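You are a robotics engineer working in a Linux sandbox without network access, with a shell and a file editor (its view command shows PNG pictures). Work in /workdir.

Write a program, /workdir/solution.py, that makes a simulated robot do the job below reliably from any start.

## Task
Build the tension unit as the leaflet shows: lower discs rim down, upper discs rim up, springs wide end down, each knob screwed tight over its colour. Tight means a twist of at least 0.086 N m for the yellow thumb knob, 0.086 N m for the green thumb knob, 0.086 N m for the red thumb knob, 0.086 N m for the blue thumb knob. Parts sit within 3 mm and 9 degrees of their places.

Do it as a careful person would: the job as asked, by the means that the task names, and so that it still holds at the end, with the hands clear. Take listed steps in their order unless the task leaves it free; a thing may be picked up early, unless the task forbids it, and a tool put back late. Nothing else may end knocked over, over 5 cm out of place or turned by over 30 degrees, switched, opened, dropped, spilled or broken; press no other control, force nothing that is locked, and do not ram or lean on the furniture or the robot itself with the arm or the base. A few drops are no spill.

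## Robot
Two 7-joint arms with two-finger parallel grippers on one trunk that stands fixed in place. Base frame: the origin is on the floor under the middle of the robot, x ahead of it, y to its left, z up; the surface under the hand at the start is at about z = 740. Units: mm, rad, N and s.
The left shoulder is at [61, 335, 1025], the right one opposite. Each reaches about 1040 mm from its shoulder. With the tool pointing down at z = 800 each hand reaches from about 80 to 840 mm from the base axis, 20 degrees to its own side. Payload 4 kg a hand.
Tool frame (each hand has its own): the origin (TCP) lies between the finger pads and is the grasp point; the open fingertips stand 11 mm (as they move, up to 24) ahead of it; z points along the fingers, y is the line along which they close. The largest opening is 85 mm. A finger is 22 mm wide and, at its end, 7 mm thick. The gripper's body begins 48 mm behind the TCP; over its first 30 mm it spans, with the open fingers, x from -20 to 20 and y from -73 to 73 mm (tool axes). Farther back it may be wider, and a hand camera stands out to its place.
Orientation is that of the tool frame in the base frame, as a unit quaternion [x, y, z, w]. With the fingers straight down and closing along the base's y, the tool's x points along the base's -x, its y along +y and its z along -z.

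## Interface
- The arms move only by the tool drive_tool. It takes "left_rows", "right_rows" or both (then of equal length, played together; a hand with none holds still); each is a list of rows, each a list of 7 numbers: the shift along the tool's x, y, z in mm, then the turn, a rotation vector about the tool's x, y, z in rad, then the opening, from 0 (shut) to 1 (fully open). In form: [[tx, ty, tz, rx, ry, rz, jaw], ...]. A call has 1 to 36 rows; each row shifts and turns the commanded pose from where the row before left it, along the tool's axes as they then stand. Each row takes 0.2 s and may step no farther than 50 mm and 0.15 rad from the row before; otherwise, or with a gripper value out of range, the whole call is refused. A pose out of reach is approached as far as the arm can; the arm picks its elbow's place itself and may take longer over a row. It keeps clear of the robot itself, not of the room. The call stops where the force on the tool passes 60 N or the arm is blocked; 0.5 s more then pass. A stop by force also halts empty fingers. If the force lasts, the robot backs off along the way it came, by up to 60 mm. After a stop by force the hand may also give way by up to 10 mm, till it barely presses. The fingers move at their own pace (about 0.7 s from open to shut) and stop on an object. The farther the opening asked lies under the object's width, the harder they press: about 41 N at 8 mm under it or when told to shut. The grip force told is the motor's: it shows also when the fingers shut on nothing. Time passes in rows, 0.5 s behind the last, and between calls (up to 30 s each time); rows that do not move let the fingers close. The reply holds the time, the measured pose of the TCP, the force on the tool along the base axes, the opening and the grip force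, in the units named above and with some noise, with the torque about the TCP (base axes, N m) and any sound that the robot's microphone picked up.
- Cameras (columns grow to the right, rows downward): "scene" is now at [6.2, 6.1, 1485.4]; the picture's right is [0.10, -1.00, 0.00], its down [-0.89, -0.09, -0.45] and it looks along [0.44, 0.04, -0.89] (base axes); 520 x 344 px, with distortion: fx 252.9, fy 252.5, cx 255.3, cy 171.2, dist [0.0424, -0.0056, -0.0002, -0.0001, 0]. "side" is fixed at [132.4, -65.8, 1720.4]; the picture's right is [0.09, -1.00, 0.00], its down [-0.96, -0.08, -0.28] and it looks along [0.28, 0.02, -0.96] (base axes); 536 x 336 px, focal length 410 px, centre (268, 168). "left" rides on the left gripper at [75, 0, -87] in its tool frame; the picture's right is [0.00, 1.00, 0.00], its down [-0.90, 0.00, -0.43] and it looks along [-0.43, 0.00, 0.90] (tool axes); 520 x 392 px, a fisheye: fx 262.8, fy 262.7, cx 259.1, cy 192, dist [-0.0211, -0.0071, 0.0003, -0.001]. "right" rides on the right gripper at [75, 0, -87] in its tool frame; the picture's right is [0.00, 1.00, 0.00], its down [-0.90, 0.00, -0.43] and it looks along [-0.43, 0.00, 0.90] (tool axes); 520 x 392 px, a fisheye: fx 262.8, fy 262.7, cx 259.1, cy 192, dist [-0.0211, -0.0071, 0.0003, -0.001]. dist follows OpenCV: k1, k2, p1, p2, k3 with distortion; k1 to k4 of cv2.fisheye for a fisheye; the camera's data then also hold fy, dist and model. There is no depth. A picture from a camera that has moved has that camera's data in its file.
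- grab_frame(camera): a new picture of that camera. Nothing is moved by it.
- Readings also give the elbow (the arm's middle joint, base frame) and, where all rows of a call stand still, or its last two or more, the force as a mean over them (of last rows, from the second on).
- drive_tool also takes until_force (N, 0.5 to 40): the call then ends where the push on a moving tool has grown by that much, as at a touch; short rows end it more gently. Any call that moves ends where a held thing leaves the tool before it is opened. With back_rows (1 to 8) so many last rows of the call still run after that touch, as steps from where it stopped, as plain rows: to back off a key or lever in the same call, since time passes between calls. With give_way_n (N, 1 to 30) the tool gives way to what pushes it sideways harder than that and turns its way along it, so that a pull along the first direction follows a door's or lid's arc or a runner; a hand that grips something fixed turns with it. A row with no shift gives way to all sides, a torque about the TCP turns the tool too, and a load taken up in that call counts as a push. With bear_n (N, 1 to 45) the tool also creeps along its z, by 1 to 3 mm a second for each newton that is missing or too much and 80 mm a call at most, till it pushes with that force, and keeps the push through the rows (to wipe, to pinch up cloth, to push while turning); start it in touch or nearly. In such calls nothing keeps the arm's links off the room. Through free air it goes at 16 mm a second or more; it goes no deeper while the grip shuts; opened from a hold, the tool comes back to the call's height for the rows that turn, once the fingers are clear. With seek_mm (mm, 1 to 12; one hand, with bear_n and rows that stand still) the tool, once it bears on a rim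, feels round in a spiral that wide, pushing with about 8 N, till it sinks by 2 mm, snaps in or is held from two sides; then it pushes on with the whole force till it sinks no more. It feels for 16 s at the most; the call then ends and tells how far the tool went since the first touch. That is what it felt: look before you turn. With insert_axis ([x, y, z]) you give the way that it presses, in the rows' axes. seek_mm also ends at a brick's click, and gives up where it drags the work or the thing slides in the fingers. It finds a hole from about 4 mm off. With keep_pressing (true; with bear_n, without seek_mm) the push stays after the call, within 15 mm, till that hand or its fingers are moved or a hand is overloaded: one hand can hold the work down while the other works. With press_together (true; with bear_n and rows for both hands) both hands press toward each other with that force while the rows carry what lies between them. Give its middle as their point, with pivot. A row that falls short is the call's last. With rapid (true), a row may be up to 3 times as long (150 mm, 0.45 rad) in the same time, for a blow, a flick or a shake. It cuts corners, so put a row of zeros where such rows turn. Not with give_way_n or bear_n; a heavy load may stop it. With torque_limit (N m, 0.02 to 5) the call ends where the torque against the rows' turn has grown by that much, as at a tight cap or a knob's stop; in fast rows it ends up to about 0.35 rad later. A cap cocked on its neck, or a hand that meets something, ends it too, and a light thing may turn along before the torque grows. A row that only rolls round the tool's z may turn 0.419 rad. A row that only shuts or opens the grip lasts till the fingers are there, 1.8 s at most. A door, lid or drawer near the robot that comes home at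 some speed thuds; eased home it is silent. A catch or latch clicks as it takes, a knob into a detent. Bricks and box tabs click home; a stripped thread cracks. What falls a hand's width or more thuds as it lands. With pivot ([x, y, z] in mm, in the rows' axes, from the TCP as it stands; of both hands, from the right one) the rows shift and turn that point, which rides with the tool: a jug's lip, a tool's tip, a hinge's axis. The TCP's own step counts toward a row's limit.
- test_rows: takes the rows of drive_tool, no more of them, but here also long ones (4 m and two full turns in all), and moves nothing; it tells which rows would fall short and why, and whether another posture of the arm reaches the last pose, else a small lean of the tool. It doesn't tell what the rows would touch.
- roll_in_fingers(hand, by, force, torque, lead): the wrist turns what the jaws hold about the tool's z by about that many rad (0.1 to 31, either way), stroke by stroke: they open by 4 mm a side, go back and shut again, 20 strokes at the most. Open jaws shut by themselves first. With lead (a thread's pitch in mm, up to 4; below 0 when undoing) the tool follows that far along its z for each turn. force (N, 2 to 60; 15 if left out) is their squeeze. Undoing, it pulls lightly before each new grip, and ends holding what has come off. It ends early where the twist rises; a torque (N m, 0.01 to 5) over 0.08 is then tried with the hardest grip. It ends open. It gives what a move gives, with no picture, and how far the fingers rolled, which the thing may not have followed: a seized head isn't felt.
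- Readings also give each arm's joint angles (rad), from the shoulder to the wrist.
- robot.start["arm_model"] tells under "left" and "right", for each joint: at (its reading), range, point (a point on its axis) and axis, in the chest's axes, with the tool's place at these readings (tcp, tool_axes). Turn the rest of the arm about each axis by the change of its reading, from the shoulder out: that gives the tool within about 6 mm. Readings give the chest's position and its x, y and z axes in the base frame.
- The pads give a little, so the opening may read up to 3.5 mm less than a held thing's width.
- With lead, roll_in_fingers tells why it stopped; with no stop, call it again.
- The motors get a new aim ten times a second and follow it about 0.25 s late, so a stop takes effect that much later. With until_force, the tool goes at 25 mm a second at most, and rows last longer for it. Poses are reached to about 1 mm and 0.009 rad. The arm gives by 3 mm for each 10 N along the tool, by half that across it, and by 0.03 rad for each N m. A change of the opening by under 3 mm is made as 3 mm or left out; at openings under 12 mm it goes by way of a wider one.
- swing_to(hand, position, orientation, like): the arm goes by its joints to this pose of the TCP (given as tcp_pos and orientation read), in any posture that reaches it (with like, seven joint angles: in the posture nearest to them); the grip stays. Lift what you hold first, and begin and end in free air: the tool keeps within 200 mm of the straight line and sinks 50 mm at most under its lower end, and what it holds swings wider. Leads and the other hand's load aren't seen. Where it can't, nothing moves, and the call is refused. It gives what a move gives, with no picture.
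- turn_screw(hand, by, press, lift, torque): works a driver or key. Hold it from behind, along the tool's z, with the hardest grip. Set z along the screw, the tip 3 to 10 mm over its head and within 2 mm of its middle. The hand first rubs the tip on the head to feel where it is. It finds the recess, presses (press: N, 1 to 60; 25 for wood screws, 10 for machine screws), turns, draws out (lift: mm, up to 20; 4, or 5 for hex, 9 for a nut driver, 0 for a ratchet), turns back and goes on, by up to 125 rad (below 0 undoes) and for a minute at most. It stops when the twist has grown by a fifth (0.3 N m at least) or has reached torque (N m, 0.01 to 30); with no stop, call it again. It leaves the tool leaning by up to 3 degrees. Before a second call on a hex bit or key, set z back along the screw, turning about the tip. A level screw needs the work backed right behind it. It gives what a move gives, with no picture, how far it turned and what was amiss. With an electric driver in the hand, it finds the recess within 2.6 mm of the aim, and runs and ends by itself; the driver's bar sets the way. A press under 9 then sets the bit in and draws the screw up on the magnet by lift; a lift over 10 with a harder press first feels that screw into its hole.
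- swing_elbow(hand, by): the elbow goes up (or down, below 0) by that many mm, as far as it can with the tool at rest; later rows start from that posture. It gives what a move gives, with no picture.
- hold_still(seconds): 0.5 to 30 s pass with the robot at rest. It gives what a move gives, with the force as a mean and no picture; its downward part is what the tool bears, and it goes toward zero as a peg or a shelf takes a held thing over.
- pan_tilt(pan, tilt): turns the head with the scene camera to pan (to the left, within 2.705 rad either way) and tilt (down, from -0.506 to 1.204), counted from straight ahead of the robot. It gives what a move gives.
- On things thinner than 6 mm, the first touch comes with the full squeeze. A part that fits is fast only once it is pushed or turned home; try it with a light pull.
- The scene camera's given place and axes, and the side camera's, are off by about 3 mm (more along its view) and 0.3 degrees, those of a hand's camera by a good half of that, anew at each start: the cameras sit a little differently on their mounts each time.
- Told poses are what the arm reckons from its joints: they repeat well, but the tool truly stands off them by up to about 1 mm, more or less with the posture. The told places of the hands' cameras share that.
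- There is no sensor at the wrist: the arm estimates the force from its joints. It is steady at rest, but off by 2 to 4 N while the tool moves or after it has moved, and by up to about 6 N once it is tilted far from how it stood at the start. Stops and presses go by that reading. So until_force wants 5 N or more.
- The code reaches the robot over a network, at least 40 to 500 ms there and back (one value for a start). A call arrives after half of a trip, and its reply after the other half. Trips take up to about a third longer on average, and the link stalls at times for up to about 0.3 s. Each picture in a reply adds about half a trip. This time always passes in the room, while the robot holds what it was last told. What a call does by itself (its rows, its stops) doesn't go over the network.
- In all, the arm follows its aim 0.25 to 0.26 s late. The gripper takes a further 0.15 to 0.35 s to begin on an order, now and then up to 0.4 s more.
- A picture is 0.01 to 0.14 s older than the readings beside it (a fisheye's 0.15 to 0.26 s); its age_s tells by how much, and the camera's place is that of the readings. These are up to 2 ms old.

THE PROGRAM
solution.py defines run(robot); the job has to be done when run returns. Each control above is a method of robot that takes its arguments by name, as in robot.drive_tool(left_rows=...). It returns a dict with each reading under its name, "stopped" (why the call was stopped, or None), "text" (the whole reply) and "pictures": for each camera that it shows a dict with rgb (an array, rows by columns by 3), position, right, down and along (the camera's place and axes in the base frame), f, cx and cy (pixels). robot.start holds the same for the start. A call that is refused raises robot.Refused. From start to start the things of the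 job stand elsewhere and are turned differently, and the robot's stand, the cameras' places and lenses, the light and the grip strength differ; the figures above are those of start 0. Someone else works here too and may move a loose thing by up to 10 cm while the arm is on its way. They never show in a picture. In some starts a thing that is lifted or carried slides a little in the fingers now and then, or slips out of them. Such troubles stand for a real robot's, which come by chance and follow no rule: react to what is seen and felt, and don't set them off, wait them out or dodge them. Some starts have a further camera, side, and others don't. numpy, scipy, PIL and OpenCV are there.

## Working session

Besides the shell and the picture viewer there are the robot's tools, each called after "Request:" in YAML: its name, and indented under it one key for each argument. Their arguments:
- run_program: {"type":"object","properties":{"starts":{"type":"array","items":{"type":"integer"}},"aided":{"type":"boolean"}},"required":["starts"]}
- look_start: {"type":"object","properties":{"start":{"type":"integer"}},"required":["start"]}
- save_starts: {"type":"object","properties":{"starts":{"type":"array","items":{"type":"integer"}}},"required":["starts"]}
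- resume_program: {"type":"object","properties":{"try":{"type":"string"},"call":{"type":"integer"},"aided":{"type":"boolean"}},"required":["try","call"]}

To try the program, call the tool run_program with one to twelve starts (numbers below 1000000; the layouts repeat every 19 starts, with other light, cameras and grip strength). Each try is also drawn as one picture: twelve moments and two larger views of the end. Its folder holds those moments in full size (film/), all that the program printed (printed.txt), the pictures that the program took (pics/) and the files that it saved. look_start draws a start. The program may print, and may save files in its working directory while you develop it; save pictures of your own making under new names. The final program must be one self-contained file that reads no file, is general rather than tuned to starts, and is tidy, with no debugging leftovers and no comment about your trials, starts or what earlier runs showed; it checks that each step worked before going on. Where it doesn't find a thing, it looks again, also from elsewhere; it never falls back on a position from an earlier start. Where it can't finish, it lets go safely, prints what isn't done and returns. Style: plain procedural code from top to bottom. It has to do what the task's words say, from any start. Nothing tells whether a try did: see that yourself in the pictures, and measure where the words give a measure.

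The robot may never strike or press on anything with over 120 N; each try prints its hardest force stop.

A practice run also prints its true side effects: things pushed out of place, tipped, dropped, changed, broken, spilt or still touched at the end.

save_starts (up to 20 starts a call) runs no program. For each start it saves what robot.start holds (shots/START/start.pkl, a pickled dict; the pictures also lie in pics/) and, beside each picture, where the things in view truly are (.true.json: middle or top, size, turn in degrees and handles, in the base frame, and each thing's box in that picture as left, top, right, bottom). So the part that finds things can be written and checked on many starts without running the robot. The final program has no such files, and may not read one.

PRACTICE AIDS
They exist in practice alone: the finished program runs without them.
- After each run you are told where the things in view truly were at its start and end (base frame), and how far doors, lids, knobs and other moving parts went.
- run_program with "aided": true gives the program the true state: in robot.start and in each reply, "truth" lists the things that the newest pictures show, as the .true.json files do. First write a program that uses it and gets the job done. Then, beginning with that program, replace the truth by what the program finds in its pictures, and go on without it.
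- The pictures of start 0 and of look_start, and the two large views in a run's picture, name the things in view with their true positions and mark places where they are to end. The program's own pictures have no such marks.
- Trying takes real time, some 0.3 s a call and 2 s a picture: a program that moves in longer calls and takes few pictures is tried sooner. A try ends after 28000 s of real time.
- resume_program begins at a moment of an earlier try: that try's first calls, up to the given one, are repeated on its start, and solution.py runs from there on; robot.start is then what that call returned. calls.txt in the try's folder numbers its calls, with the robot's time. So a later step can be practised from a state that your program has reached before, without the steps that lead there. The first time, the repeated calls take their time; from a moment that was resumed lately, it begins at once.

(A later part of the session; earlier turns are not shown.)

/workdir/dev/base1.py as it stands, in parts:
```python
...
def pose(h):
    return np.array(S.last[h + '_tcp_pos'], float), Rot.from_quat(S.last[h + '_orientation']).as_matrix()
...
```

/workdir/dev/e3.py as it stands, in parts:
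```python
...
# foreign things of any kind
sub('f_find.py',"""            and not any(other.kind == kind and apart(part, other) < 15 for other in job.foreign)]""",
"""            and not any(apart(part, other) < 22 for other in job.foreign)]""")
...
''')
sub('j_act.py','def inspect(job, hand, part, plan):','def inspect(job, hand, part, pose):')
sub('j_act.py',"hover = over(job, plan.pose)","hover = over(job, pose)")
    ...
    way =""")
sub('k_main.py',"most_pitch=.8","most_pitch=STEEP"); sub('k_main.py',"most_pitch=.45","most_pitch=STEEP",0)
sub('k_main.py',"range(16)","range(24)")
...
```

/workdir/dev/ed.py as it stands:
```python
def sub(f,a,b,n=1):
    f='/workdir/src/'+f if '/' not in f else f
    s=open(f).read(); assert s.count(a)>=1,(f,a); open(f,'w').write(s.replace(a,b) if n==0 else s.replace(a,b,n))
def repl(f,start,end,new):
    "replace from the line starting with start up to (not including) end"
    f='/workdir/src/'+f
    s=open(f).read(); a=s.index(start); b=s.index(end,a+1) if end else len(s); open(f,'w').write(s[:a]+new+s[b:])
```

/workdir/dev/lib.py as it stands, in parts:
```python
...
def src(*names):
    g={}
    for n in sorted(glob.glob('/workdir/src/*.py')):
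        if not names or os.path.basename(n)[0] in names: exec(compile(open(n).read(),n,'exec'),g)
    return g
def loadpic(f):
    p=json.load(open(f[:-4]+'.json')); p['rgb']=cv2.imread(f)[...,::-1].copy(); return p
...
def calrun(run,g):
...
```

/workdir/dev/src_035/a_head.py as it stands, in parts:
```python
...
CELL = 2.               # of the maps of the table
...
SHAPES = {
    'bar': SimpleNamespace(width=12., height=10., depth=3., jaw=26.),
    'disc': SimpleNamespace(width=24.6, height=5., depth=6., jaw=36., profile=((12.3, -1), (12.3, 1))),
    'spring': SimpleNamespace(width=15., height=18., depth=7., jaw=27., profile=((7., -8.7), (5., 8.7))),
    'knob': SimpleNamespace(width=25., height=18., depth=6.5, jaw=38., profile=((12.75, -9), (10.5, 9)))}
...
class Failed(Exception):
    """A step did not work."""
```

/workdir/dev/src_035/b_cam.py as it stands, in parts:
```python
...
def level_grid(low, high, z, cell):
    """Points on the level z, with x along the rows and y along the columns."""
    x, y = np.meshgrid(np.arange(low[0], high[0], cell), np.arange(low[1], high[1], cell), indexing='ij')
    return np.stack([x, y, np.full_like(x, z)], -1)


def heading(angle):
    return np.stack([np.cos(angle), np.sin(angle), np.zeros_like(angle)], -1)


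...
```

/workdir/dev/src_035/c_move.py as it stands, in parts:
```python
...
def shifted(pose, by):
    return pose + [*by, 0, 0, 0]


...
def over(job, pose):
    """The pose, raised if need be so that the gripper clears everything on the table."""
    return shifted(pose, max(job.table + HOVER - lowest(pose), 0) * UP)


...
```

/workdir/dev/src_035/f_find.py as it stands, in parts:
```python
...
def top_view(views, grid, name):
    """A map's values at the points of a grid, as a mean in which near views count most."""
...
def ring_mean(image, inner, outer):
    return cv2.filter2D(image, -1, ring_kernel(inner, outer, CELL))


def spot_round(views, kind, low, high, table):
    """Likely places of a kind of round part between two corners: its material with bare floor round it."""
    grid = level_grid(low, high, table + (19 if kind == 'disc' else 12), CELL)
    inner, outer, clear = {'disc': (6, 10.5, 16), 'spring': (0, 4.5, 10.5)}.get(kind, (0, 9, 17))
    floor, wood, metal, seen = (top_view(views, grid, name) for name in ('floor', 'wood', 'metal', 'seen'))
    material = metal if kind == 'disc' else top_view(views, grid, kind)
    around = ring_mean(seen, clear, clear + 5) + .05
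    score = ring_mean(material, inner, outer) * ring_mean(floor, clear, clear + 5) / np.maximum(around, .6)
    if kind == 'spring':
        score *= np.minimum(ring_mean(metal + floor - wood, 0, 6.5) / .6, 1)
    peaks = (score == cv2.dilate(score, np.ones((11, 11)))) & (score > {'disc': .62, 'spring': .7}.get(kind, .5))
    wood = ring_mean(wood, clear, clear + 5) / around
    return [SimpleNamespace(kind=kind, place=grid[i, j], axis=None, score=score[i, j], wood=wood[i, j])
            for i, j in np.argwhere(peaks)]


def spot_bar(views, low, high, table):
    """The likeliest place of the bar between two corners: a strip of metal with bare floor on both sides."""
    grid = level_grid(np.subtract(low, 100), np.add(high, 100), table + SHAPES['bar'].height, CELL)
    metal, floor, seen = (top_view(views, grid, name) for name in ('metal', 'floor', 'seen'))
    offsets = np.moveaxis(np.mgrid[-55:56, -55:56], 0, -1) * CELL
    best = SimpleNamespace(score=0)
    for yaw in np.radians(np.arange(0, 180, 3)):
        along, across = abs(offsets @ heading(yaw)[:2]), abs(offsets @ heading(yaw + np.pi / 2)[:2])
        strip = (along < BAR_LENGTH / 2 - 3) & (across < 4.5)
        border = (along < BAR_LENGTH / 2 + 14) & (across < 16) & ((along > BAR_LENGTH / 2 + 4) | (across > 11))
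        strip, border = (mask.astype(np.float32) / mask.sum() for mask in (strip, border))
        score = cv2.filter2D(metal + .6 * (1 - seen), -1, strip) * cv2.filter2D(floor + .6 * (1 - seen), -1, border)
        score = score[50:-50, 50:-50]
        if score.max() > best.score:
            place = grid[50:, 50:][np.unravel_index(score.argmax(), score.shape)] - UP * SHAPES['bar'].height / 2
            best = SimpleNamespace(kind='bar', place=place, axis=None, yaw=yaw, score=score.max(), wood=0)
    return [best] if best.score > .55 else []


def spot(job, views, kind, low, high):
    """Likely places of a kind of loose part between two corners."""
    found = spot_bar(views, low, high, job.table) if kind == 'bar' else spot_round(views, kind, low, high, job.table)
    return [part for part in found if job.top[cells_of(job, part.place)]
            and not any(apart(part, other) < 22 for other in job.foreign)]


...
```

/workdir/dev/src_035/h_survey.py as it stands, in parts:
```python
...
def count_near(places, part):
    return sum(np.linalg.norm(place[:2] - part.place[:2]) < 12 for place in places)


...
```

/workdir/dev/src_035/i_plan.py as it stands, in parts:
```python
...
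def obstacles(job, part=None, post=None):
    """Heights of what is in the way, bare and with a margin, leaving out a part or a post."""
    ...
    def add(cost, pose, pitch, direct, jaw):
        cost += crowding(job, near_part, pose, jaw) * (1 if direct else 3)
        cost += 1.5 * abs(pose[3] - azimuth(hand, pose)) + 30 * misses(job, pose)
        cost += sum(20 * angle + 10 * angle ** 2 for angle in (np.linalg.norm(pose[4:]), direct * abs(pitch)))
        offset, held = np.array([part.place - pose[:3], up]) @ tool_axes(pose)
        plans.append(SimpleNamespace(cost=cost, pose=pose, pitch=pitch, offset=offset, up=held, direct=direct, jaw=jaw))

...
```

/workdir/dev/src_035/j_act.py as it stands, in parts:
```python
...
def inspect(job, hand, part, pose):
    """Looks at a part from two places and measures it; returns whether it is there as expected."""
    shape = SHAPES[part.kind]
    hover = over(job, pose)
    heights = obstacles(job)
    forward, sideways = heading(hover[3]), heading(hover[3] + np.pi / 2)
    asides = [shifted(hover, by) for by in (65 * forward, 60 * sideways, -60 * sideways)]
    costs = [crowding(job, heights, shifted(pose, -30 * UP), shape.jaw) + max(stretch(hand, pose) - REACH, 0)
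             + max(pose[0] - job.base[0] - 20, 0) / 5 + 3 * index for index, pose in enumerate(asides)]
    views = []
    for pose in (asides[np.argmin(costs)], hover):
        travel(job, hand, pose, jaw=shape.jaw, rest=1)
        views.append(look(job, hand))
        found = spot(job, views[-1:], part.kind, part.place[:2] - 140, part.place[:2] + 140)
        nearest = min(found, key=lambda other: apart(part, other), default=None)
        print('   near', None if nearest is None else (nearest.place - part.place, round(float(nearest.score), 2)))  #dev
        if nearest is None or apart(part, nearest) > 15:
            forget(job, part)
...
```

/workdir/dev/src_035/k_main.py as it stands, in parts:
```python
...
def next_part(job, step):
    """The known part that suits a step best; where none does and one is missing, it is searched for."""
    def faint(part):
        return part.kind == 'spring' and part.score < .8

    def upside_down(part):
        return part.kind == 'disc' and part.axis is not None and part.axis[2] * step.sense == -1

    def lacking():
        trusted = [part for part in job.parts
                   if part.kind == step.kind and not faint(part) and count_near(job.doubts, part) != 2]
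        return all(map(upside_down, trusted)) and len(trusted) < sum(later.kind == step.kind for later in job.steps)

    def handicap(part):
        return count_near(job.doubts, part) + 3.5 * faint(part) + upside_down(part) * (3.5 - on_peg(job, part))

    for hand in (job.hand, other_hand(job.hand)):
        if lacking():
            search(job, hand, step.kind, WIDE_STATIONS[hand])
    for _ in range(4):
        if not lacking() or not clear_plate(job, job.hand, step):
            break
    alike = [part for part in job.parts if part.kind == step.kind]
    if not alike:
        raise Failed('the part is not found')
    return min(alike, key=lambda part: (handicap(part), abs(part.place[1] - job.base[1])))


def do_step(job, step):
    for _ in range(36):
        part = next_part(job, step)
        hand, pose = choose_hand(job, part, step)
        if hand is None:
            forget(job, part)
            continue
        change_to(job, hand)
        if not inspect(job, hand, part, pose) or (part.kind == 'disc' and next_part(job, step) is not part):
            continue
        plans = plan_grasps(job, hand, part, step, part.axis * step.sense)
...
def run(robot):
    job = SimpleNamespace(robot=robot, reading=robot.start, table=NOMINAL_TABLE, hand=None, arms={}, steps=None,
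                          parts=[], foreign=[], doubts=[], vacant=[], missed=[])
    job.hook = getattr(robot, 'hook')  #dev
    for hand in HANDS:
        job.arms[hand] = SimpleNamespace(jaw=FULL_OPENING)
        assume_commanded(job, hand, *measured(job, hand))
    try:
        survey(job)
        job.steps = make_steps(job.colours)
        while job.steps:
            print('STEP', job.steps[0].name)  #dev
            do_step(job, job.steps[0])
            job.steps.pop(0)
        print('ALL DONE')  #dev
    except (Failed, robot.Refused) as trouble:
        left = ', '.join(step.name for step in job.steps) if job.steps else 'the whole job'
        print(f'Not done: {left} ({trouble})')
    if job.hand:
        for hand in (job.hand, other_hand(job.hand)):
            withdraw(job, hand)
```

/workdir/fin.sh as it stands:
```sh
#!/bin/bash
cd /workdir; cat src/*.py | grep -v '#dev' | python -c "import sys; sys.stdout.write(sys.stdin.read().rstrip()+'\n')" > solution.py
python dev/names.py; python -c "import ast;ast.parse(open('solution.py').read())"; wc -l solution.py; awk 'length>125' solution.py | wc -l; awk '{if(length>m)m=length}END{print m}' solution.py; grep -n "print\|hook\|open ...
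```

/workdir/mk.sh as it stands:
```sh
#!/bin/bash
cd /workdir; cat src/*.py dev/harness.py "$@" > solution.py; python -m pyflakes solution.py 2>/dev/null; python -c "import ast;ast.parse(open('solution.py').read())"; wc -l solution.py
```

View /workdir/v/a.png

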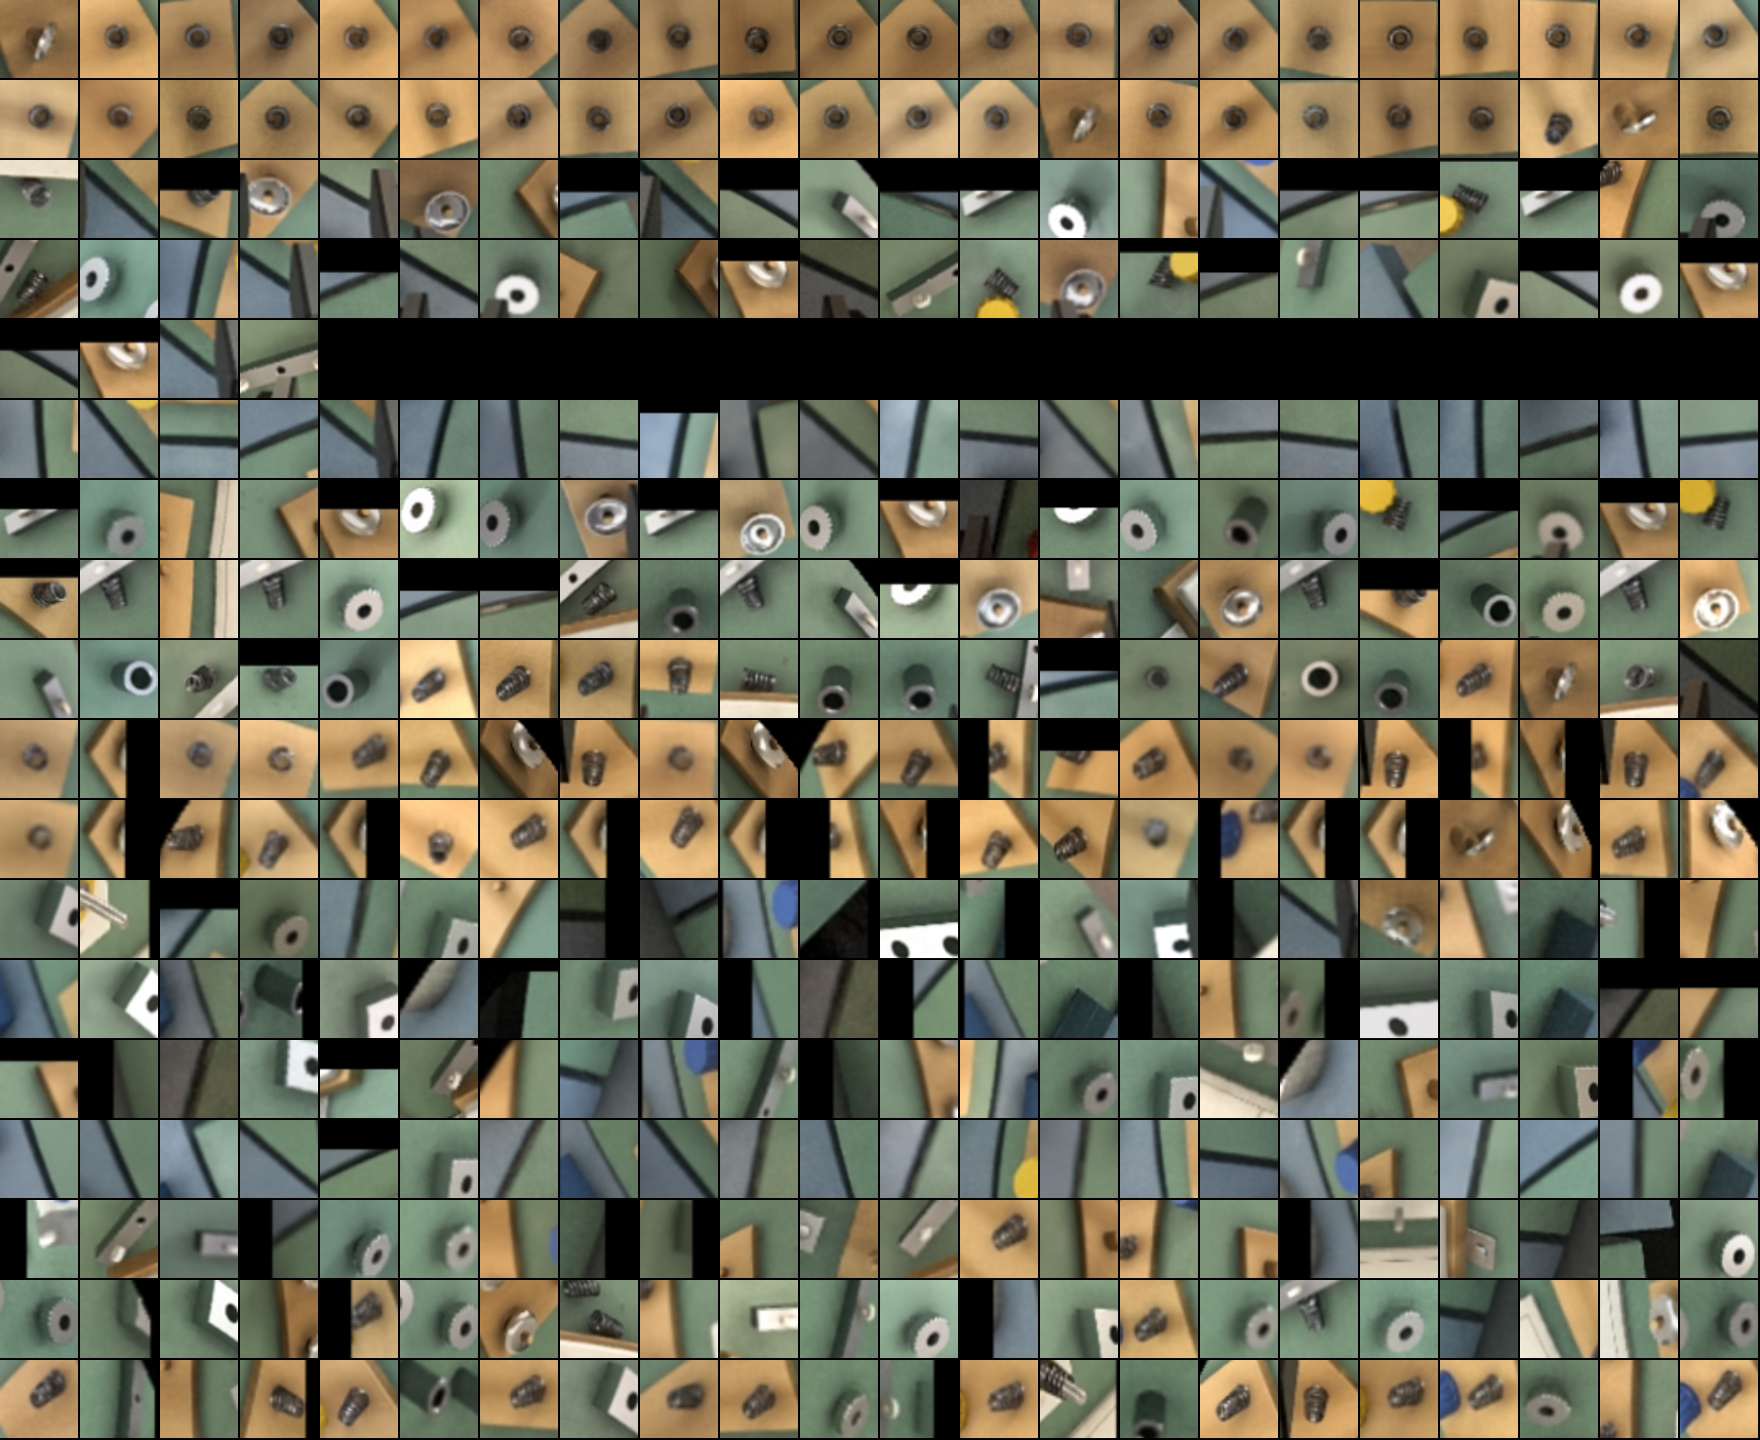

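```bash
cd /workdir/dev; python - <<'E'
from ed import *
repl('f_find.py','def spot_round','def spot_bar','''def spot_round(job, views, kind, low, high):
    """Likely places of a kind of round part between two corners: its material with bare floor round it."""
    grid = level_grid(low, high, job.table + (19 if kind == 'disc' else 12), CELL)
    inner, outer, clear, least = {'disc': (6, 10.5, 16, .62), 'spring': (0, 4.5, 10.5, .7)}.get(kind, (0, 9, 17, .5))
    floor, wood, metal, seen = (top_view(views, grid, name) for name in ('floor', 'wood', 'metal', 'seen'))
    material = metal if kind == 'disc' else top_view(views, grid, kind)
    around = ring_mean(seen, clear, clear + 5) + .05
    on_wood = ring_mean(wood, clear, clear + 5) / around
    score = ring_mean(material, inner, outer) * ring_mean(floor, clear, clear + 5) / np.maximum(around, .6)
    if kind == 'spring':
        # Dark seams are too thin and a tray's pegs and edges too wooden, though wood shows through a spring on it.
        score *= np.clip((ring_mean(material, 0, 6.1) - .6) / .22, 0, 1)
        score *= np.minimum(ring_mean(metal + floor - wood, 0, 6.5) / np.clip(3 * (1.02 - on_wood), .2, .6), 1)
    peaks = (score == cv2.dilate(score, np.ones((11, 11)))) & (score > least * job.strictness)
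    return [SimpleNamespace(kind=kind, place=grid[i, j], axis=None, score=score[i, j], wood=on_wood[i, j])
            for i, j in np.argwhere(peaks)]


''')
sub('f_find.py',"def spot_bar(views, low, high, table):","def spot_bar(job, views, low, high):")
sub('f_find.py',"np.add(high, 100), table + SHAPES","np.add(high, 100), job.table + SHAPES")
sub('f_find.py',"if best.score > .55 else","if best.score > .55 * job.strictness else")
sub('f_find.py',"spot_bar(views, low, high, job.table) if kind == 'bar' else spot_round(views, kind, low, high, job.table)","spot_bar(job, views, low, high) if kind == 'bar' else spot_round(job, views, kind, low, high)")
sub('j_act.py','''    """Looks at a part from two places and measures it; returns whether it is there as expected."""
    shape = SHAPES[part.kind]
    hover = over(job, pose)
    heights = obstacles(job)
''','''    """Looks at a part from two places, others if that failed before, and measures it; returns whether it is there."""
    shape, heights, failures = SHAPES[part.kind], obstacles(job), count_near(job.vacant + job.doubts, part)
    hover = shifted(over(job, pose), 12 * min(failures, 1) * heading(2.4 * failures))
''')
sub('j_act.py',"""             + max(pose[0] - job.base[0] - 20, 0) / 5 + 3 * index for index, pose in enumerate(asides)]
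""","""             + max(pose[0] - job.base[0] - 20, 0) / 5 + (index - failures) % 3 * 3 for index, pose in enumerate(asides)]
""")
sub('k_main.py',"""    if not alike:
        raise Failed('the part is not found')
    return min(alike, key=lambda part: (handicap(part), abs(part.place[1] - job.base[1])))
""","""    if alike:
        return min(alike, key=lambda part: (handicap(part), abs(part.place[1] - job.base[1])))
    if job.strictness < .75:
        raise Failed('the part is not found')
    job.strictness, job.vacant = job.strictness - .15, []
    return next_part(job, step)
""")
sub('k_main.py','''it is searched for."""''','''it is searched for, ever less strictly."""''')
sub('k_main.py',"""def do_step(job, step):
""","""def do_step(job, step):
    job.strictness = 1.
""")
sub('k_main.py',"parts=[], foreign=[]","strictness=1., parts=[], foreign=[]")
E
cd ..; ./fin.sh; cat > dev/t54.py <<'E'
# survey on the saved pictures of every run
from lib import *
from multiprocessing import Pool
from types import SimpleNamespace as NS
import io,contextlib
cv2.setNumThreads(1)
g=src()
def one(run):
    P,cal=calrun(run,g); order=sorted(P)
    job=NS(arms={h:NS() for h in cal},strictness=1.,foreign=[],vacant=[],doubts=[],parts=[])
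    def calibrate(job,h):
        b,m,c=cal[h]; job.arms[h].base=b
        return [g['classify'](g['make_view'](loadpic(P[k][1]),m),c,85) for k in [k for k in order if P[k][0]==h][:6+(h=='left')]]
    g['calibrate']=calibrate; g['find_base']=lambda job:None
    with contextlib.redirect_stdout(io.StringIO()): g['survey'](job)
    s=run+' '
    for k in ('bar','disc','spring','yellow','green','red','blue'):
        a=sorted(p.score for p in job.parts if p.kind==k); s+=f'{k[:3]}{len(a)}'+(':%.2f '%a[0] if a else ' ')
    sp=[p for p in job.parts if p.kind=='spring']
    return s+'| spr wood '+' '.join('%.1f'%p.wood for p in sp)+' | foreign '+' '.join('%s%.2f'%(p.kind[:3],p.score) for p in job.foreign)
runs=[r for r in sorted(os.listdir('../runs')) if r[:3] in sys.argv[1:]]
with Pool(2) as p: print('\n'.join(p.map(one,runs,1)))
E
cd dev; time python t54.py 023 030 033 035
```

```text
unused globals {'run'}
shadows in ring_colours {'colour'}
shadows in odd_cells {'colour'}
shadows in make_steps {'colour'}
1422 solution.py
0
124
1419:        print(f'Not done: {left} ({trouble})')
023_start19 bar1:0.90 dis8:0.78 spr4:0.86 yel1:0.87 gre1:0.92 red1:0.76 blu1:0.81 | spr wood 0.9 0.9 0.9 0.9 | foreign dis0.91 dis0.90 spr0.85 spr0.91 spr0.94 spr0.85 spr0.92 spr0.93 spr0.93 blu0.51
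023_start20 bar1:0.94 dis8:0.72 spr4:0.87 yel1:0.89 gre1:0.87 red1:0.69 blu1:0.82 | spr wood 0.9 0.9 0.9 0.9 | foreign dis0.90 dis0.90 spr0.73 spr0.93 spr0.94 spr0.74 spr0.93 spr0.79 spr0.78
023_start21 bar1:0.92 dis8:0.81 spr4:0.86 yel1:0.85 gre1:0.82 red1:0.76 blu1:0.81 | spr wood 0.9 0.9 0.9 0.9 | foreign dis0.90 dis0.90 spr0.84 spr0.91 spr0.94 spr0.93 spr0.92 spr0.93
023_start22 bar1:0.92 dis8:0.76 spr4:0.86 yel1:0.80 gre1:0.90 red1:0.71 blu1:0.82 | spr wood 0.9 0.9 0.9 0.9 | foreign dis0.91 dis0.91 spr0.94 spr0.94 spr0.80 spr0.93 spr0.93
023_start23 bar1:0.92 dis8:0.72 spr4:0.88 yel1:0.85 gre1:0.82 red1:0.74 blu1:0.83 | spr wood 0.3 0.9 0.9 0.9 | foreign dis0.89 dis0.88 spr0.91 spr0.94 spr0.72 spr0.93 spr0.76 spr0.92 spr0.93 spr0.82
023_start24 bar1:0.91 dis8:0.71 spr4:0.87 yel1:0.86 gre1:0.80 red0 blu1:0.81 | spr wood 0.9 0.9 0.9 0.9 | foreign dis0.89 dis0.88 spr0.93 spr0.94 spr0.72 spr0.93 spr0.92 spr0.93
023_start25 bar1:0.91 dis8:0.78 spr4:0.87 yel1:0.89 gre1:0.73 red1:0.54 blu1:0.82 | spr wood 0.9 0.9 0.9 0.9 | foreign dis0.90 dis0.90 spr0.93 spr0.94 spr0.94 spr0.93 spr0.93
023_start26 bar1:0.90 dis8:0.76 spr4:0.87 yel1:0.84 gre1:0.90 red1:0.80 blu1:0.82 | spr wood 0.9 0.9 0.9 0.9 | foreign dis0.89 dis0.89 spr0.74 spr0.79 spr0.90 spr0.93 spr0.81 spr0.93 spr0.92 spr0.93 blu0.52
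023_start27 bar1:0.94 dis8:0.73 spr4:0.87 yel1:0.93 gre1:0.83 red1:0.81 blu1:0.82 | spr wood 0.9 0.9 0.9 0.9 | foreign dis0.91 dis0.90 spr0.84 spr0.92 spr0.94 spr0.93 spr0.77 spr0.93 spr0.94 blu0.51 blu0.51
023_start28 bar1:0.93 dis8:0.70 spr4:0.88 yel1:0.83 gre1:0.89 red1:0.73 blu1:0.84 | spr wood 0.9 0.9 0.9 0.9 | foreign dis0.91 dis0.91 spr0.93 spr0.94 spr0.94 spr0.93 spr0.92
023_start29 bar1:0.84 dis8:0.74 spr4:0.87 yel1:0.84 gre1:0.88 red1:0.67 blu1:0.82 | spr wood 0.4 0.9 0.9 0.9 | foreign dis0.90 dis0.89 dis0.62 spr0.94 spr0.94 spr0.81 spr0.76 spr0.94 spr0.93 spr0.80
023_start30 bar1:0.93 dis8:0.76 spr4:0.88 yel1:0.84 gre1:0.78 red1:0.65 blu1:0.78 | spr wood 0.9 0.9 0.9 0.9 | foreign dis0.87 dis0.86 spr0.72 spr0.83 spr0.92 spr0.94 spr0.74 spr0.74 spr0.93 spr0.93 spr0.92
030_start14 bar1:0.92 dis8:0.78 spr4:0.88 yel1:0.82 gre1:0.79 red1:0.53 blu1:0.82 | spr wood 0.9 0.9 0.9 0.9 | foreign dis0.92 dis0.92 spr0.93 spr0.94 spr0.75 spr0.93 spr0.93
030_start16 bar1:0.92 dis8:0.72 spr4:0.86 yel1:0.80 gre1:0.87 red1:0.84 blu1:0.85 | spr wood 0.9 0.9 0.9 0.9 | foreign dis0.89 dis0.90 spr0.92 spr0.80 spr0.94 spr0.81 spr0.93 spr0.86
030_start17 bar1:0.83 dis8:0.71 spr4:0.89 yel1:0.81 gre1:0.82 red1:0.72 blu1:0.90 | spr wood 0.9 0.9 0.9 0.9 | foreign dis0.89 dis0.89 dis0.64 spr0.93 spr0.94 spr0.77 spr0.92 spr0.75 spr0.94 spr0.93
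030_start18 bar1:0.92 dis8:0.75 spr4:0.87 yel1:0.85 gre1:0.86 red0 blu1:0.81 | spr wood 0.9 0.9 0.9 0.9 | foreign dis0.90 dis0.88 spr0.76 spr0.91 spr0.94 spr0.71 spr0.76 spr0.93 spr0.93 spr0.92 spr0.76
033_start11 bar1:0.90 dis8:0.74 spr4:0.85 yel1:0.84 gre1:0.80 red1:0.64 blu1:0.78 | spr wood 0.9 0.9 0.8 0.9 | foreign dis0.90 dis0.89 spr0.93 spr0.94 spr0.70 spr0.80 spr0.93 spr0.94 spr0.93
033_start14 bar1:0.92 dis8:0.76 spr4:0.88 yel1:0.82 gre1:0.79 red1:0.53 blu1:0.83 | spr wood 0.9 0.9 0.9 0.9 | foreign dis0.92 dis0.92 dis0.62 spr0.94 spr0.94 spr0.74 spr0.93 spr0.76 spr0.93
033_start3 bar1:0.92 dis8:0.76 spr4:0.85 yel1:0.81 gre1:0.89 red1:0.71 blu1:0.82 | spr wood 0.9 0.8 0.9 0.9 | foreign dis0.91 dis0.91 spr0.94 spr0.94 spr0.94 spr0.93 spr0.92
033_start8 bar1:0.94 dis8:0.77 spr4:0.87 yel1:0.93 gre1:0.84 red1:0.80 blu1:0.82 | spr wood 0.9 0.9 0.9 0.9 | foreign dis0.91 dis0.89 spr0.93 spr0.94 spr0.78 spr0.93 spr0.76 spr0.94 spr0.92 blu0.52 blu0.52
035_start31 bar1:0.91 dis8:0.80 spr4:0.87 yel1:0.83 gre1:0.72 red0 blu1:0.80 | spr wood 0.9 0.9 0.9 0.9 | foreign dis0.90 dis0.89 spr0.75 spr0.92 spr0.94 spr0.81 spr0.93 spr0.93
035_start32 bar1:0.92 dis8:0.78 spr4:0.87 yel1:0.82 gre1:0.85 red1:0.81 blu1:0.79 | spr wood 0.9 0.9 0.9 0.9 | foreign dis0.91 dis0.90 spr0.92 spr0.95 spr0.77 spr0.93 spr0.92 spr0.93 spr0.83 spr0.84
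035_start33 bar1:0.90 dis8:0.72 spr4:0.87 yel1:0.84 gre1:0.78 red1:0.56 blu1:0.83 | spr wood 0.9 0.9 0.9 0.9 | foreign dis0.89 dis0.89 dis0.63 spr0.93 spr0.94 spr0.79 spr0.87 spr0.94
035_start34 bar1:0.84 dis8:0.74 spr4:0.88 yel1:0.73 gre1:0.66 red1:0.79 blu1:0.74 | spr wood 0.9 0.9 0.9 0.9 | foreign dis0.86 dis0.80 spr0.93 spr0.94 spr0.93 spr0.93 spr0.94
035_start35 bar1:0.92 dis8:0.71 spr4:0.85 yel1:0.81 gre1:0.89 red1:0.80 blu1:0.88 | spr wood 0.9 0.9 0.9 0.9 | foreign dis0.92 dis0.63 dis0.92 dis0.66 spr0.93 spr0.94 spr0.92 spr0.93 spr0.93
035_start36 bar1:0.92 dis8:0.78 spr4:0.87 yel1:0.82 gre1:0.84 red1:0.73 blu1:0.90 | spr wood 0.9 0.9 0.9 0.9 | foreign dis0.90 dis0.89 spr0.93 spr0.94 spr0.80 spr0.76 spr0.93 spr0.93 spr0.71
035_start37 bar1:0.91 dis8:0.79 spr4:0.86 yel1:0.82 gre1:0.87 red0 blu1:0.80 | spr wood 0.9 0.9 0.9 0.9 | foreign dis0.91 dis0.90 spr0.73 spr0.91 spr0.94 spr0.75 spr0.80 spr0.92 spr0.93 spr0.93 spr0.92 spr0.86
035_start38 bar1:0.85 dis8:0.77 spr4:0.86 yel1:0.86 gre1:0.92 red1:0.74 blu1:0.81 | spr wood 0.9 0.9 0.9 0.9 | foreign dis0.91 dis0.91 dis0.65 spr0.85 spr0.90 spr0.94 spr0.79 spr0.92 spr0.93 spr0.93 blu0.51
035_start39 bar1:0.92 dis8:0.76 spr4:0.85 yel1:0.85 gre1:0.87 red1:0.70 blu1:0.80 | spr wood 0.9 0.9 0.9 0.9 | foreign dis0.91 dis0.90 spr0.76 spr0.92 spr0.94 spr0.72 spr0.74 spr0.93 spr0.93
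035_start40 bar1:0.90 dis8:0.81 spr4:0.85 yel1:0.84 gre1:0.84 red1:0.83 blu1:0.82 | spr wood 0.9 0.9 0.9 0.9 | foreign dis0.92 dis0.91 spr0.81 spr0.90 spr0.94
035_start41 bar1:0.92 dis8:0.73 spr4:0.84 yel1:0.82 gre1:0.90 red1:0.71 blu1:0.83 | spr wood 0.9 0.8 0.9 0.9 | foreign dis0.91 dis0.92 spr0.94 spr0.94 spr0.83 spr0.92 spr0.90 spr0.92
035_start42 bar1:0.92 dis8:0.76 spr4:0.88 yel1:0.81 gre1:0.82 red1:0.73 blu1:0.80 | spr wood 0.3 0.9 0.9 0.9 | foreign dis0.90 dis0.88 spr0.74 spr0.91 spr0.94 spr0.71 spr0.93 spr0.93 spr0.71
real	2m7.282s
user	4m8.732s
sys	0m2.628s
```

```bash
cd /workdir/dev; python - <<'E'
s=open('t54.py').read()
s=s.replace("    with contextlib","    keep=[]; lp=g['list_parts']\n    def spy(*a):\n        r=lp(*a); keep[:]=r; return r\n    g['list_parts']=spy\n    with contextlib")
s=s[:s.index("    s=run+' '")]+'''    g['list_parts']=lp; s=run[-7:]+' '
    for kind in ('spring','disc'):
        al=[p for p in keep if p.kind==kind]; tr=[p for p in al if p.wood>.25]
        key=lambda p:min(g['apart'](p,o) for o in tr)/100-p.score
        al.sort(key=key); n=4 if kind=='spring' else 8
        s+=' | '+' '.join('%s%.2f(w%.1f s%.2f)'%('*' if i<n else '',key(p),p.wood,p.score) for i,p in list(enumerate(al))[n-1:n+2])
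    return s
'''+s[s.index("runs=["):]
open('t55.py','w').write(s)
E
python t55.py 023 030 033 035
```

```text
start19  | *-0.86(w0.9 s0.86) 1.60(w0.0 s0.85) 4.37(w0.0 s0.91) | *-0.78(w0.5 s0.78) 0.03(w0.0 s0.91) 0.61(w0.0 s0.90)
start20  | *-0.87(w0.9 s0.87) 1.52(w0.0 s0.73) 4.59(w0.0 s0.93) | *-0.72(w0.4 s0.72) -0.02(w0.0 s0.90) 0.56(w0.0 s0.90)
start21  | *-0.86(w0.9 s0.86) 1.65(w0.0 s0.84) 4.41(w0.0 s0.91) | *-0.81(w0.7 s0.81) -0.09(w0.0 s0.90) 0.45(w0.0 s0.90)
start22  | *-0.86(w0.9 s0.86) 4.52(w0.0 s0.94) 5.11(w0.0 s0.94) | *-0.76(w0.4 s0.76) 0.39(w0.0 s0.91) 0.97(w0.0 s0.91)
start23  | *-0.88(w0.9 s0.88) 4.57(w0.0 s0.91) 5.12(w0.0 s0.94) | *-0.72(w0.5 s0.72) 0.04(w0.0 s0.89) 0.61(w0.0 s0.88)
start24  | *-0.87(w0.9 s0.87) 4.57(w0.0 s0.93) 5.16(w0.0 s0.94) | *-0.71(w0.4 s0.71) 0.33(w0.0 s0.89) 0.92(w0.0 s0.88)
start25  | *-0.87(w0.9 s0.87) 4.48(w0.0 s0.93) 5.04(w0.0 s0.94) | *-0.78(w0.7 s0.78) -0.20(w0.0 s0.90) 0.36(w0.0 s0.90)
start26  | *-0.87(w0.9 s0.87) 1.29(w0.0 s0.74) 1.45(w0.0 s0.79) | *-0.76(w0.6 s0.76) 0.01(w0.0 s0.89) 0.59(w0.0 s0.89)
start27  | *-0.87(w0.9 s0.87) 1.42(w0.0 s0.84) 4.51(w0.0 s0.92) | *-0.73(w0.7 s0.73) 0.05(w0.0 s0.91) 0.59(w0.0 s0.90)
start28  | *-0.88(w0.9 s0.88) 4.53(w0.0 s0.93) 5.12(w0.0 s0.94) | *-0.70(w0.4 s0.70) -0.02(w0.0 s0.91) 0.55(w0.0 s0.91)
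start29  | *-0.87(w0.9 s0.87) 4.32(w0.0 s0.94) 4.92(w0.0 s0.94) | *-0.74(w0.4 s0.74) -0.08(w0.0 s0.90) 0.49(w0.0 s0.89)
start30  | *-0.88(w0.9 s0.88) 0.58(w0.0 s0.72) 1.49(w0.0 s0.83) | *-0.76(w0.5 s0.76) 0.17(w0.0 s0.87) 0.68(w0.0 s0.86)
start14  | *-0.88(w0.9 s0.88) 4.49(w0.0 s0.93) 5.08(w0.0 s0.94) | *-0.78(w0.5 s0.78) 0.15(w0.0 s0.92) 0.69(w0.0 s0.92)
start16  | *-0.86(w0.9 s0.86) 4.40(w0.0 s0.92) 4.68(w0.0 s0.80) | *-0.72(w0.4 s0.72) -0.06(w0.0 s0.89) 0.50(w0.0 s0.90)
start17  | *-0.89(w0.9 s0.89) 0.62(w0.0 s0.74) 4.43(w0.0 s0.93) | *-0.71(w0.5 s0.71) 0.07(w0.0 s0.89) 0.60(w0.0 s0.89)
start18  | *-0.87(w0.9 s0.87) 1.63(w0.0 s0.76) 4.35(w0.0 s0.91) | *-0.75(w0.6 s0.75) 0.07(w0.0 s0.90) 0.66(w0.0 s0.88)
start11  | *-0.85(w0.8 s0.85) 4.29(w0.0 s0.93) 4.88(w0.0 s0.94) | *-0.74(w0.5 s0.74) 0.15(w0.0 s0.90) 0.66(w0.0 s0.89)
start14  | *-0.88(w0.9 s0.88) 4.47(w0.0 s0.94) 5.06(w0.0 s0.94) | *-0.76(w0.5 s0.76) 0.16(w0.0 s0.92) 0.70(w0.0 s0.92)
_start3  | *-0.85(w0.8 s0.85) 4.50(w0.0 s0.94) 5.10(w0.0 s0.94) | *-0.76(w0.4 s0.76) 0.38(w0.0 s0.91) 0.97(w0.0 s0.91)
_start8  | *-0.87(w0.9 s0.87) 4.51(w0.0 s0.93) 5.07(w0.0 s0.94) | *-0.77(w0.4 s0.77) 0.05(w0.0 s0.91) 0.60(w0.0 s0.89)
start31  | *-0.87(w0.9 s0.87) 1.68(w0.0 s0.75) 4.37(w0.0 s0.92) | *-0.80(w0.6 s0.80) 0.02(w0.0 s0.90) 0.60(w0.0 s0.89)
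start32  | *-0.87(w0.9 s0.87) 4.20(w0.0 s0.92) 4.76(w0.0 s0.95) | *-0.78(w0.4 s0.78) 0.20(w0.0 s0.91) 0.78(w0.0 s0.90)
start33  | *-0.87(w0.9 s0.87) 4.49(w0.0 s0.93) 5.06(w0.0 s0.94) | *-0.72(w0.5 s0.72) 0.17(w0.0 s0.89) 0.72(w0.0 s0.89)
start34  | *-0.88(w0.9 s0.88) 4.39(w0.0 s0.93) 4.95(w0.0 s0.94) | *-0.74(w0.4 s0.74) 0.24(w0.0 s0.86) 0.87(w0.0 s0.80)
start35  | *-0.85(w0.9 s0.85) 4.35(w0.0 s0.93) 4.92(w0.0 s0.94) | *-0.71(w0.4 s0.71) -0.09(w0.0 s0.92) 0.11(w0.0 s0.63)
start36  | *-0.87(w0.9 s0.87) 4.43(w0.0 s0.93) 5.02(w0.0 s0.94) | *-0.78(w0.5 s0.78) 0.04(w0.0 s0.90) 0.60(w0.0 s0.89)
start37  | *-0.86(w0.9 s0.86) 1.68(w0.0 s0.73) 4.37(w0.0 s0.91) | *-0.79(w0.6 s0.79) 0.06(w0.0 s0.91) 0.64(w0.0 s0.90)
start38  | *-0.86(w0.9 s0.86) 1.62(w0.0 s0.85) 4.36(w0.0 s0.90) | *-0.77(w0.4 s0.77) 0.03(w0.0 s0.91) 0.61(w0.0 s0.91)
start39  | *-0.85(w0.9 s0.85) 1.50(w0.0 s0.76) 4.62(w0.0 s0.92) | *-0.76(w0.6 s0.76) -0.00(w0.0 s0.91) 0.57(w0.0 s0.90)
start40  | *-0.85(w0.9 s0.85) 1.66(w0.0 s0.81) 4.45(w0.0 s0.90) | *-0.81(w0.7 s0.81) -0.12(w0.0 s0.92) 0.44(w0.0 s0.91)
start41  | *-0.84(w0.8 s0.84) 4.50(w0.0 s0.94) 5.10(w0.0 s0.94) | *-0.73(w0.4 s0.73) 0.40(w0.0 s0.91) 0.96(w0.0 s0.92)
start42  | *-0.88(w0.3 s0.88) 1.77(w0.0 s0.74) 4.58(w0.0 s0.91) | *-0.76(w0.6 s0.76) 0.01(w0.0 s0.90) 0.61(w0.0 s0.88)
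```

```bash
cd /workdir; awk 'length>120{print FILENAME": "FNR": "$0}' solution.py; cd dev; python - <<'E'
from ed import *
sub('k_main.py','''"""The known part that suits a step best; where none does and one is missing, it is searched for, ever less strictly."""''','''"""The known part that suits a step best; one that is missing is searched for, ever less strictly."""''')
E
cd ..; ./fin.sh | tail -3;  awk 'length>120{print FILENAME": "FNR": "$0}' solution.py; ./mk.sh
```

```text
solution.py: 1333:     """The known part that suits a step best; where none does and one is missing, it is searched for, ever less strictly."""
0
120
1419:        print(f'Not done: {left} ({trouble})')
1489 solution.py
```

Request:
run_program:
  starts: [33,41,40,43,44,45,46,47,48,49,50,51]

```text
start 33: the program ran to its end; ended at 1354 s after 315 calls; force stops 0; side effects: none; picture: runs/036_start33/film.png
truly, at the start (base frame, mm): eyelet bar middle [370.0, 120.0, 750.0], turned -66.0 degrees; tension disc middle [334.0, 300.0, 758.0], turned 107.0 degrees; tension disc middle [320.0, 348.0, 761.0], turned 107.0 degrees; tension spring middle [334.0, -45.0, 757.0], turned -94.0 degrees; tension disc middle [384.0, 315.0, 758.0], turned 107.0 degrees; tension disc middle [370.0, 363.0, 761.0], turned 107.0 degrees; tension spring middle [385.0, -49.0, 757.0], turned -94.0 degrees; tension disc middle [434.0, 330.0, 758.0], turned 107.0 degrees; tension disc middle [419.0, 378.0, 761.0], turned 107.0 degrees; tension spring middle [437.0, -52.0, 757.0], turned -94.0 degrees; tension disc middle [484.0, 345.0, 758.0], turned 107.0 degrees; tension disc middle [469.0, 393.0, 761.0], turned 107.0 degrees; tension spring middle [489.0, -56.0, 757.0], turned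 -94.0 degrees; yellow thumb knob middle [435.0, -118.0, 757.0], turned 52.0 degrees; green thumb knob middle [276.0, 54.0, 749.0], turned -143.0 degrees; red thumb knob middle [609.0, -112.0, 749.0], turned 108.0 degrees
truly, at the end (base frame, mm): eyelet bar middle [496.0, 140.0, 778.0], turned -90.0 degrees; tension disc middle [466.0, 218.0, 775.0], turned 0.0 degrees; tension disc middle [467.0, 218.0, 780.0], turned 70.0 degrees; tension disc middle [466.0, 166.0, 775.0], turned 107.0 degrees; tension disc middle [467.0, 167.0, 780.0], turned -1.0 degrees; tension disc middle [467.0, 114.0, 775.0], turned -7.0 degrees; tension disc middle [467.0, 114.0, 780.0], turned -6.0 degrees; tension disc middle [467.0, 63.0, 775.0], turned 103.0 degrees; tension disc middle [467.0, 63.0, 780.0], turned -6.0 degrees; tension spring middle [467.0, 63.0, 788.0], turned -121.0 degrees; yellow thumb knob middle [467.0, 218.0, 806.0], turned -71.0 degrees; green thumb knob middle [467.0, 166.0, 806.0], turned 116.0 degrees; red thumb knob middle [467.0, 114.0, 806.0], turned -61.0 degrees; blue thumb knob middle [467.0, 62.0, 806.0], turned -173.0 degrees; small brown carton back bottom flap middle [296.0, -545.0, 750.0], turned to 0.0 degrees (shut 90.0, open 0.0); guide bridge middle [332.0, 575.0, 748.0], turned -87.0 degrees
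truly, parts that move: small brown carton back bottom flap turns from 90 (shut) to 0 (open) degrees: 0 at the start, 0 to 0 on the way, 0 at the end
kes: 2', 'stopped: the twist at the wrist rose to the torque asked for']
   turns 5.505487791434844 2
ALL DONE
   #315 t=1354.0 drive l n=17  [288.2, 589.6, 1011.0] yaw 1.446 z(-0.000 -0.003) op 32.8 g 0.1 F [0.6, -0.9, 1.0] Tz 0.13 q [ 0.06  1.84 -0.01  1.18  2.56] 
cpu 47.2
....................................................................................................
....................................................................................................
....................................................................................................
....................................................................................................
....................................................................................................
....................................................................................................
....................................................................................................
....................................................................................................
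....................................................................................................
....................................................................................................
....................................................................................................
....................................................................................................
....................................................................................................
....................................................................................................
....................................................................................................
....................................................................................................
....................................................................................................
....................................................................................................
....................................................................................................
....................................................................................................
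....................................................................................................
....................................................................................................

start 41: the program ran to its end; ended at 1294 s after 336 calls; force stops 0; side effects: none; picture: runs/036_start41/film.png
truly, at the start (base frame, mm): eyelet bar middle [464.0, 543.0, 750.0], turned 177.0 degrees; tension disc middle [462.0, 404.0, 758.0], turned 95.0 degrees; tension disc middle [457.0, 454.0, 761.0], turned 95.0 degrees; tension spring middle [453.0, 43.0, 757.0], turned -91.0 degrees; tension disc middle [514.0, 408.0, 758.0], turned 95.0 degrees; tension disc middle [509.0, 458.0, 761.0], turned 95.0 degrees; tension spring middle [505.0, 43.0, 757.0], turned -91.0 degrees; tension disc middle [565.0, 413.0, 758.0], turned 95.0 degrees; tension disc middle [561.0, 463.0, 761.0], turned 95.0 degrees; tension spring middle [557.0, 42.0, 757.0], turned -91.0 degrees; tension disc middle [617.0, 418.0, 758.0], turned 95.0 degrees; tension disc middle [613.0, 467.0, 761.0], turned 95.0 degrees; tension spring middle [609.0, 41.0, 757.0], turned -91.0 degrees; yellow thumb knob middle [556.0, -8.0, 757.0], turned -91.0 degrees; green thumb knob middle [423.0, 130.0, 749.0], turned -167.0 degrees; red thumb knob middle [683.0, -14.0, 749.0], turned 131.0 degrees
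truly, at the end (base frame, mm): eyelet bar middle [596.0, 240.0, 778.0], turned 90.0 degrees; tension disc middle [567.0, 318.0, 775.0], turned 80.0 degrees; tension disc middle [567.0, 318.0, 780.0], turned 41.0 degrees; tension disc middle [567.0, 266.0, 775.0], turned 0.0 degrees; tension disc middle [567.0, 266.0, 780.0], turned -2.0 degrees; tension spring middle [566.0, 266.0, 788.0], turned -116.0 degrees; tension disc middle [567.0, 214.0, 775.0], turned 72.0 degrees; tension disc middle [567.0, 214.0, 780.0], turned -6.0 degrees; tension spring middle [568.0, 214.0, 788.0], turned 176.0 degrees; tension disc middle [567.0, 162.0, 775.0], turned 83.0 degrees; tension disc middle [566.0, 162.0, 780.0], turned 49.0 degrees; tension spring middle [567.0, 162.0, 788.0], turned -125.0 degrees; yellow thumb knob middle [567.0, 318.0, 806.0], turned -153.0 degrees; green thumb knob middle [567.0, 266.0, 806.0], turned 119.0 degrees; red thumb knob middle [567.0, 214.0, 806.0], turned 17.0 degrees; blue thumb knob middle [567.0, 162.0, 806.0], turned 78.0 degrees
es: 2', 'stopped: the twist at the wrist rose to the torque asked for']
   turns 5.366545526115619 2
ALL DONE
   #336 t=1293.7 drive l n=16  [287.4, 589.5, 1010.0] yaw 1.448 z(0.001 -0.001) op 33.2 g 0.2 F [-1.2, -1.0, 0.1] Tz -0.05 q [ 0.93  1.86 -0.15  1.19  2.74] 
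cpu 59.4
....................................................................................................
....................................................................................................
....................................................................................................
....................................................................................................
....................................................................................................
....................................................................................................
....................................................................................................
....................................................................................................
....................................................................................................
....................................................................................................
....................................................................................................
....................................................................................................
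....................................................................................................
....................................................................................................
....................................................................................................
....................................................................................................
....................................................................................................
....................................................................................................
....................................................................................................
....................................................................................................
....................................................................................................
....................................................................................................

start 40: the program ran to its end; ended at 1026 s after 532 calls; force stops 0; side effects: none; picture: runs/036_start40/film.png
truly, at the start (base frame, mm): eyelet bar middle [334.0, 74.0, 750.0], turned 95.0 degrees; tension disc middle [365.0, 249.0, 758.0], turned 102.0 degrees; tension disc middle [355.0, 298.0, 761.0], turned 102.0 degrees; tension spring middle [336.0, -149.0, 757.0], turned -89.0 degrees; tension disc middle [416.0, 259.0, 758.0], turned 102.0 degrees; tension disc middle [406.0, 308.0, 761.0], turned 102.0 degrees; tension spring middle [388.0, -148.0, 757.0], turned -89.0 degrees; tension disc middle [467.0, 270.0, 758.0], turned 102.0 degrees; tension disc middle [457.0, 319.0, 761.0], turned 102.0 degrees; tension spring middle [440.0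, -147.0, 757.0], turned -89.0 degrees; tension disc middle [518.0, 280.0, 758.0], turned 102.0 degrees; tension disc middle [508.0, 329.0, 761.0], turned 102.0 degrees; tension spring middle [492.0, -146.0, 757.0], turned -89.0 degrees; yellow thumb knob middle [449.0, -189.0, 757.0], turned -130.0 degrees; green thumb knob middle [300.0, -67.0, 749.0], turned 98.0 degrees; red thumb knob middle [534.0, -54.0, 749.0], turned -70.0 degrees
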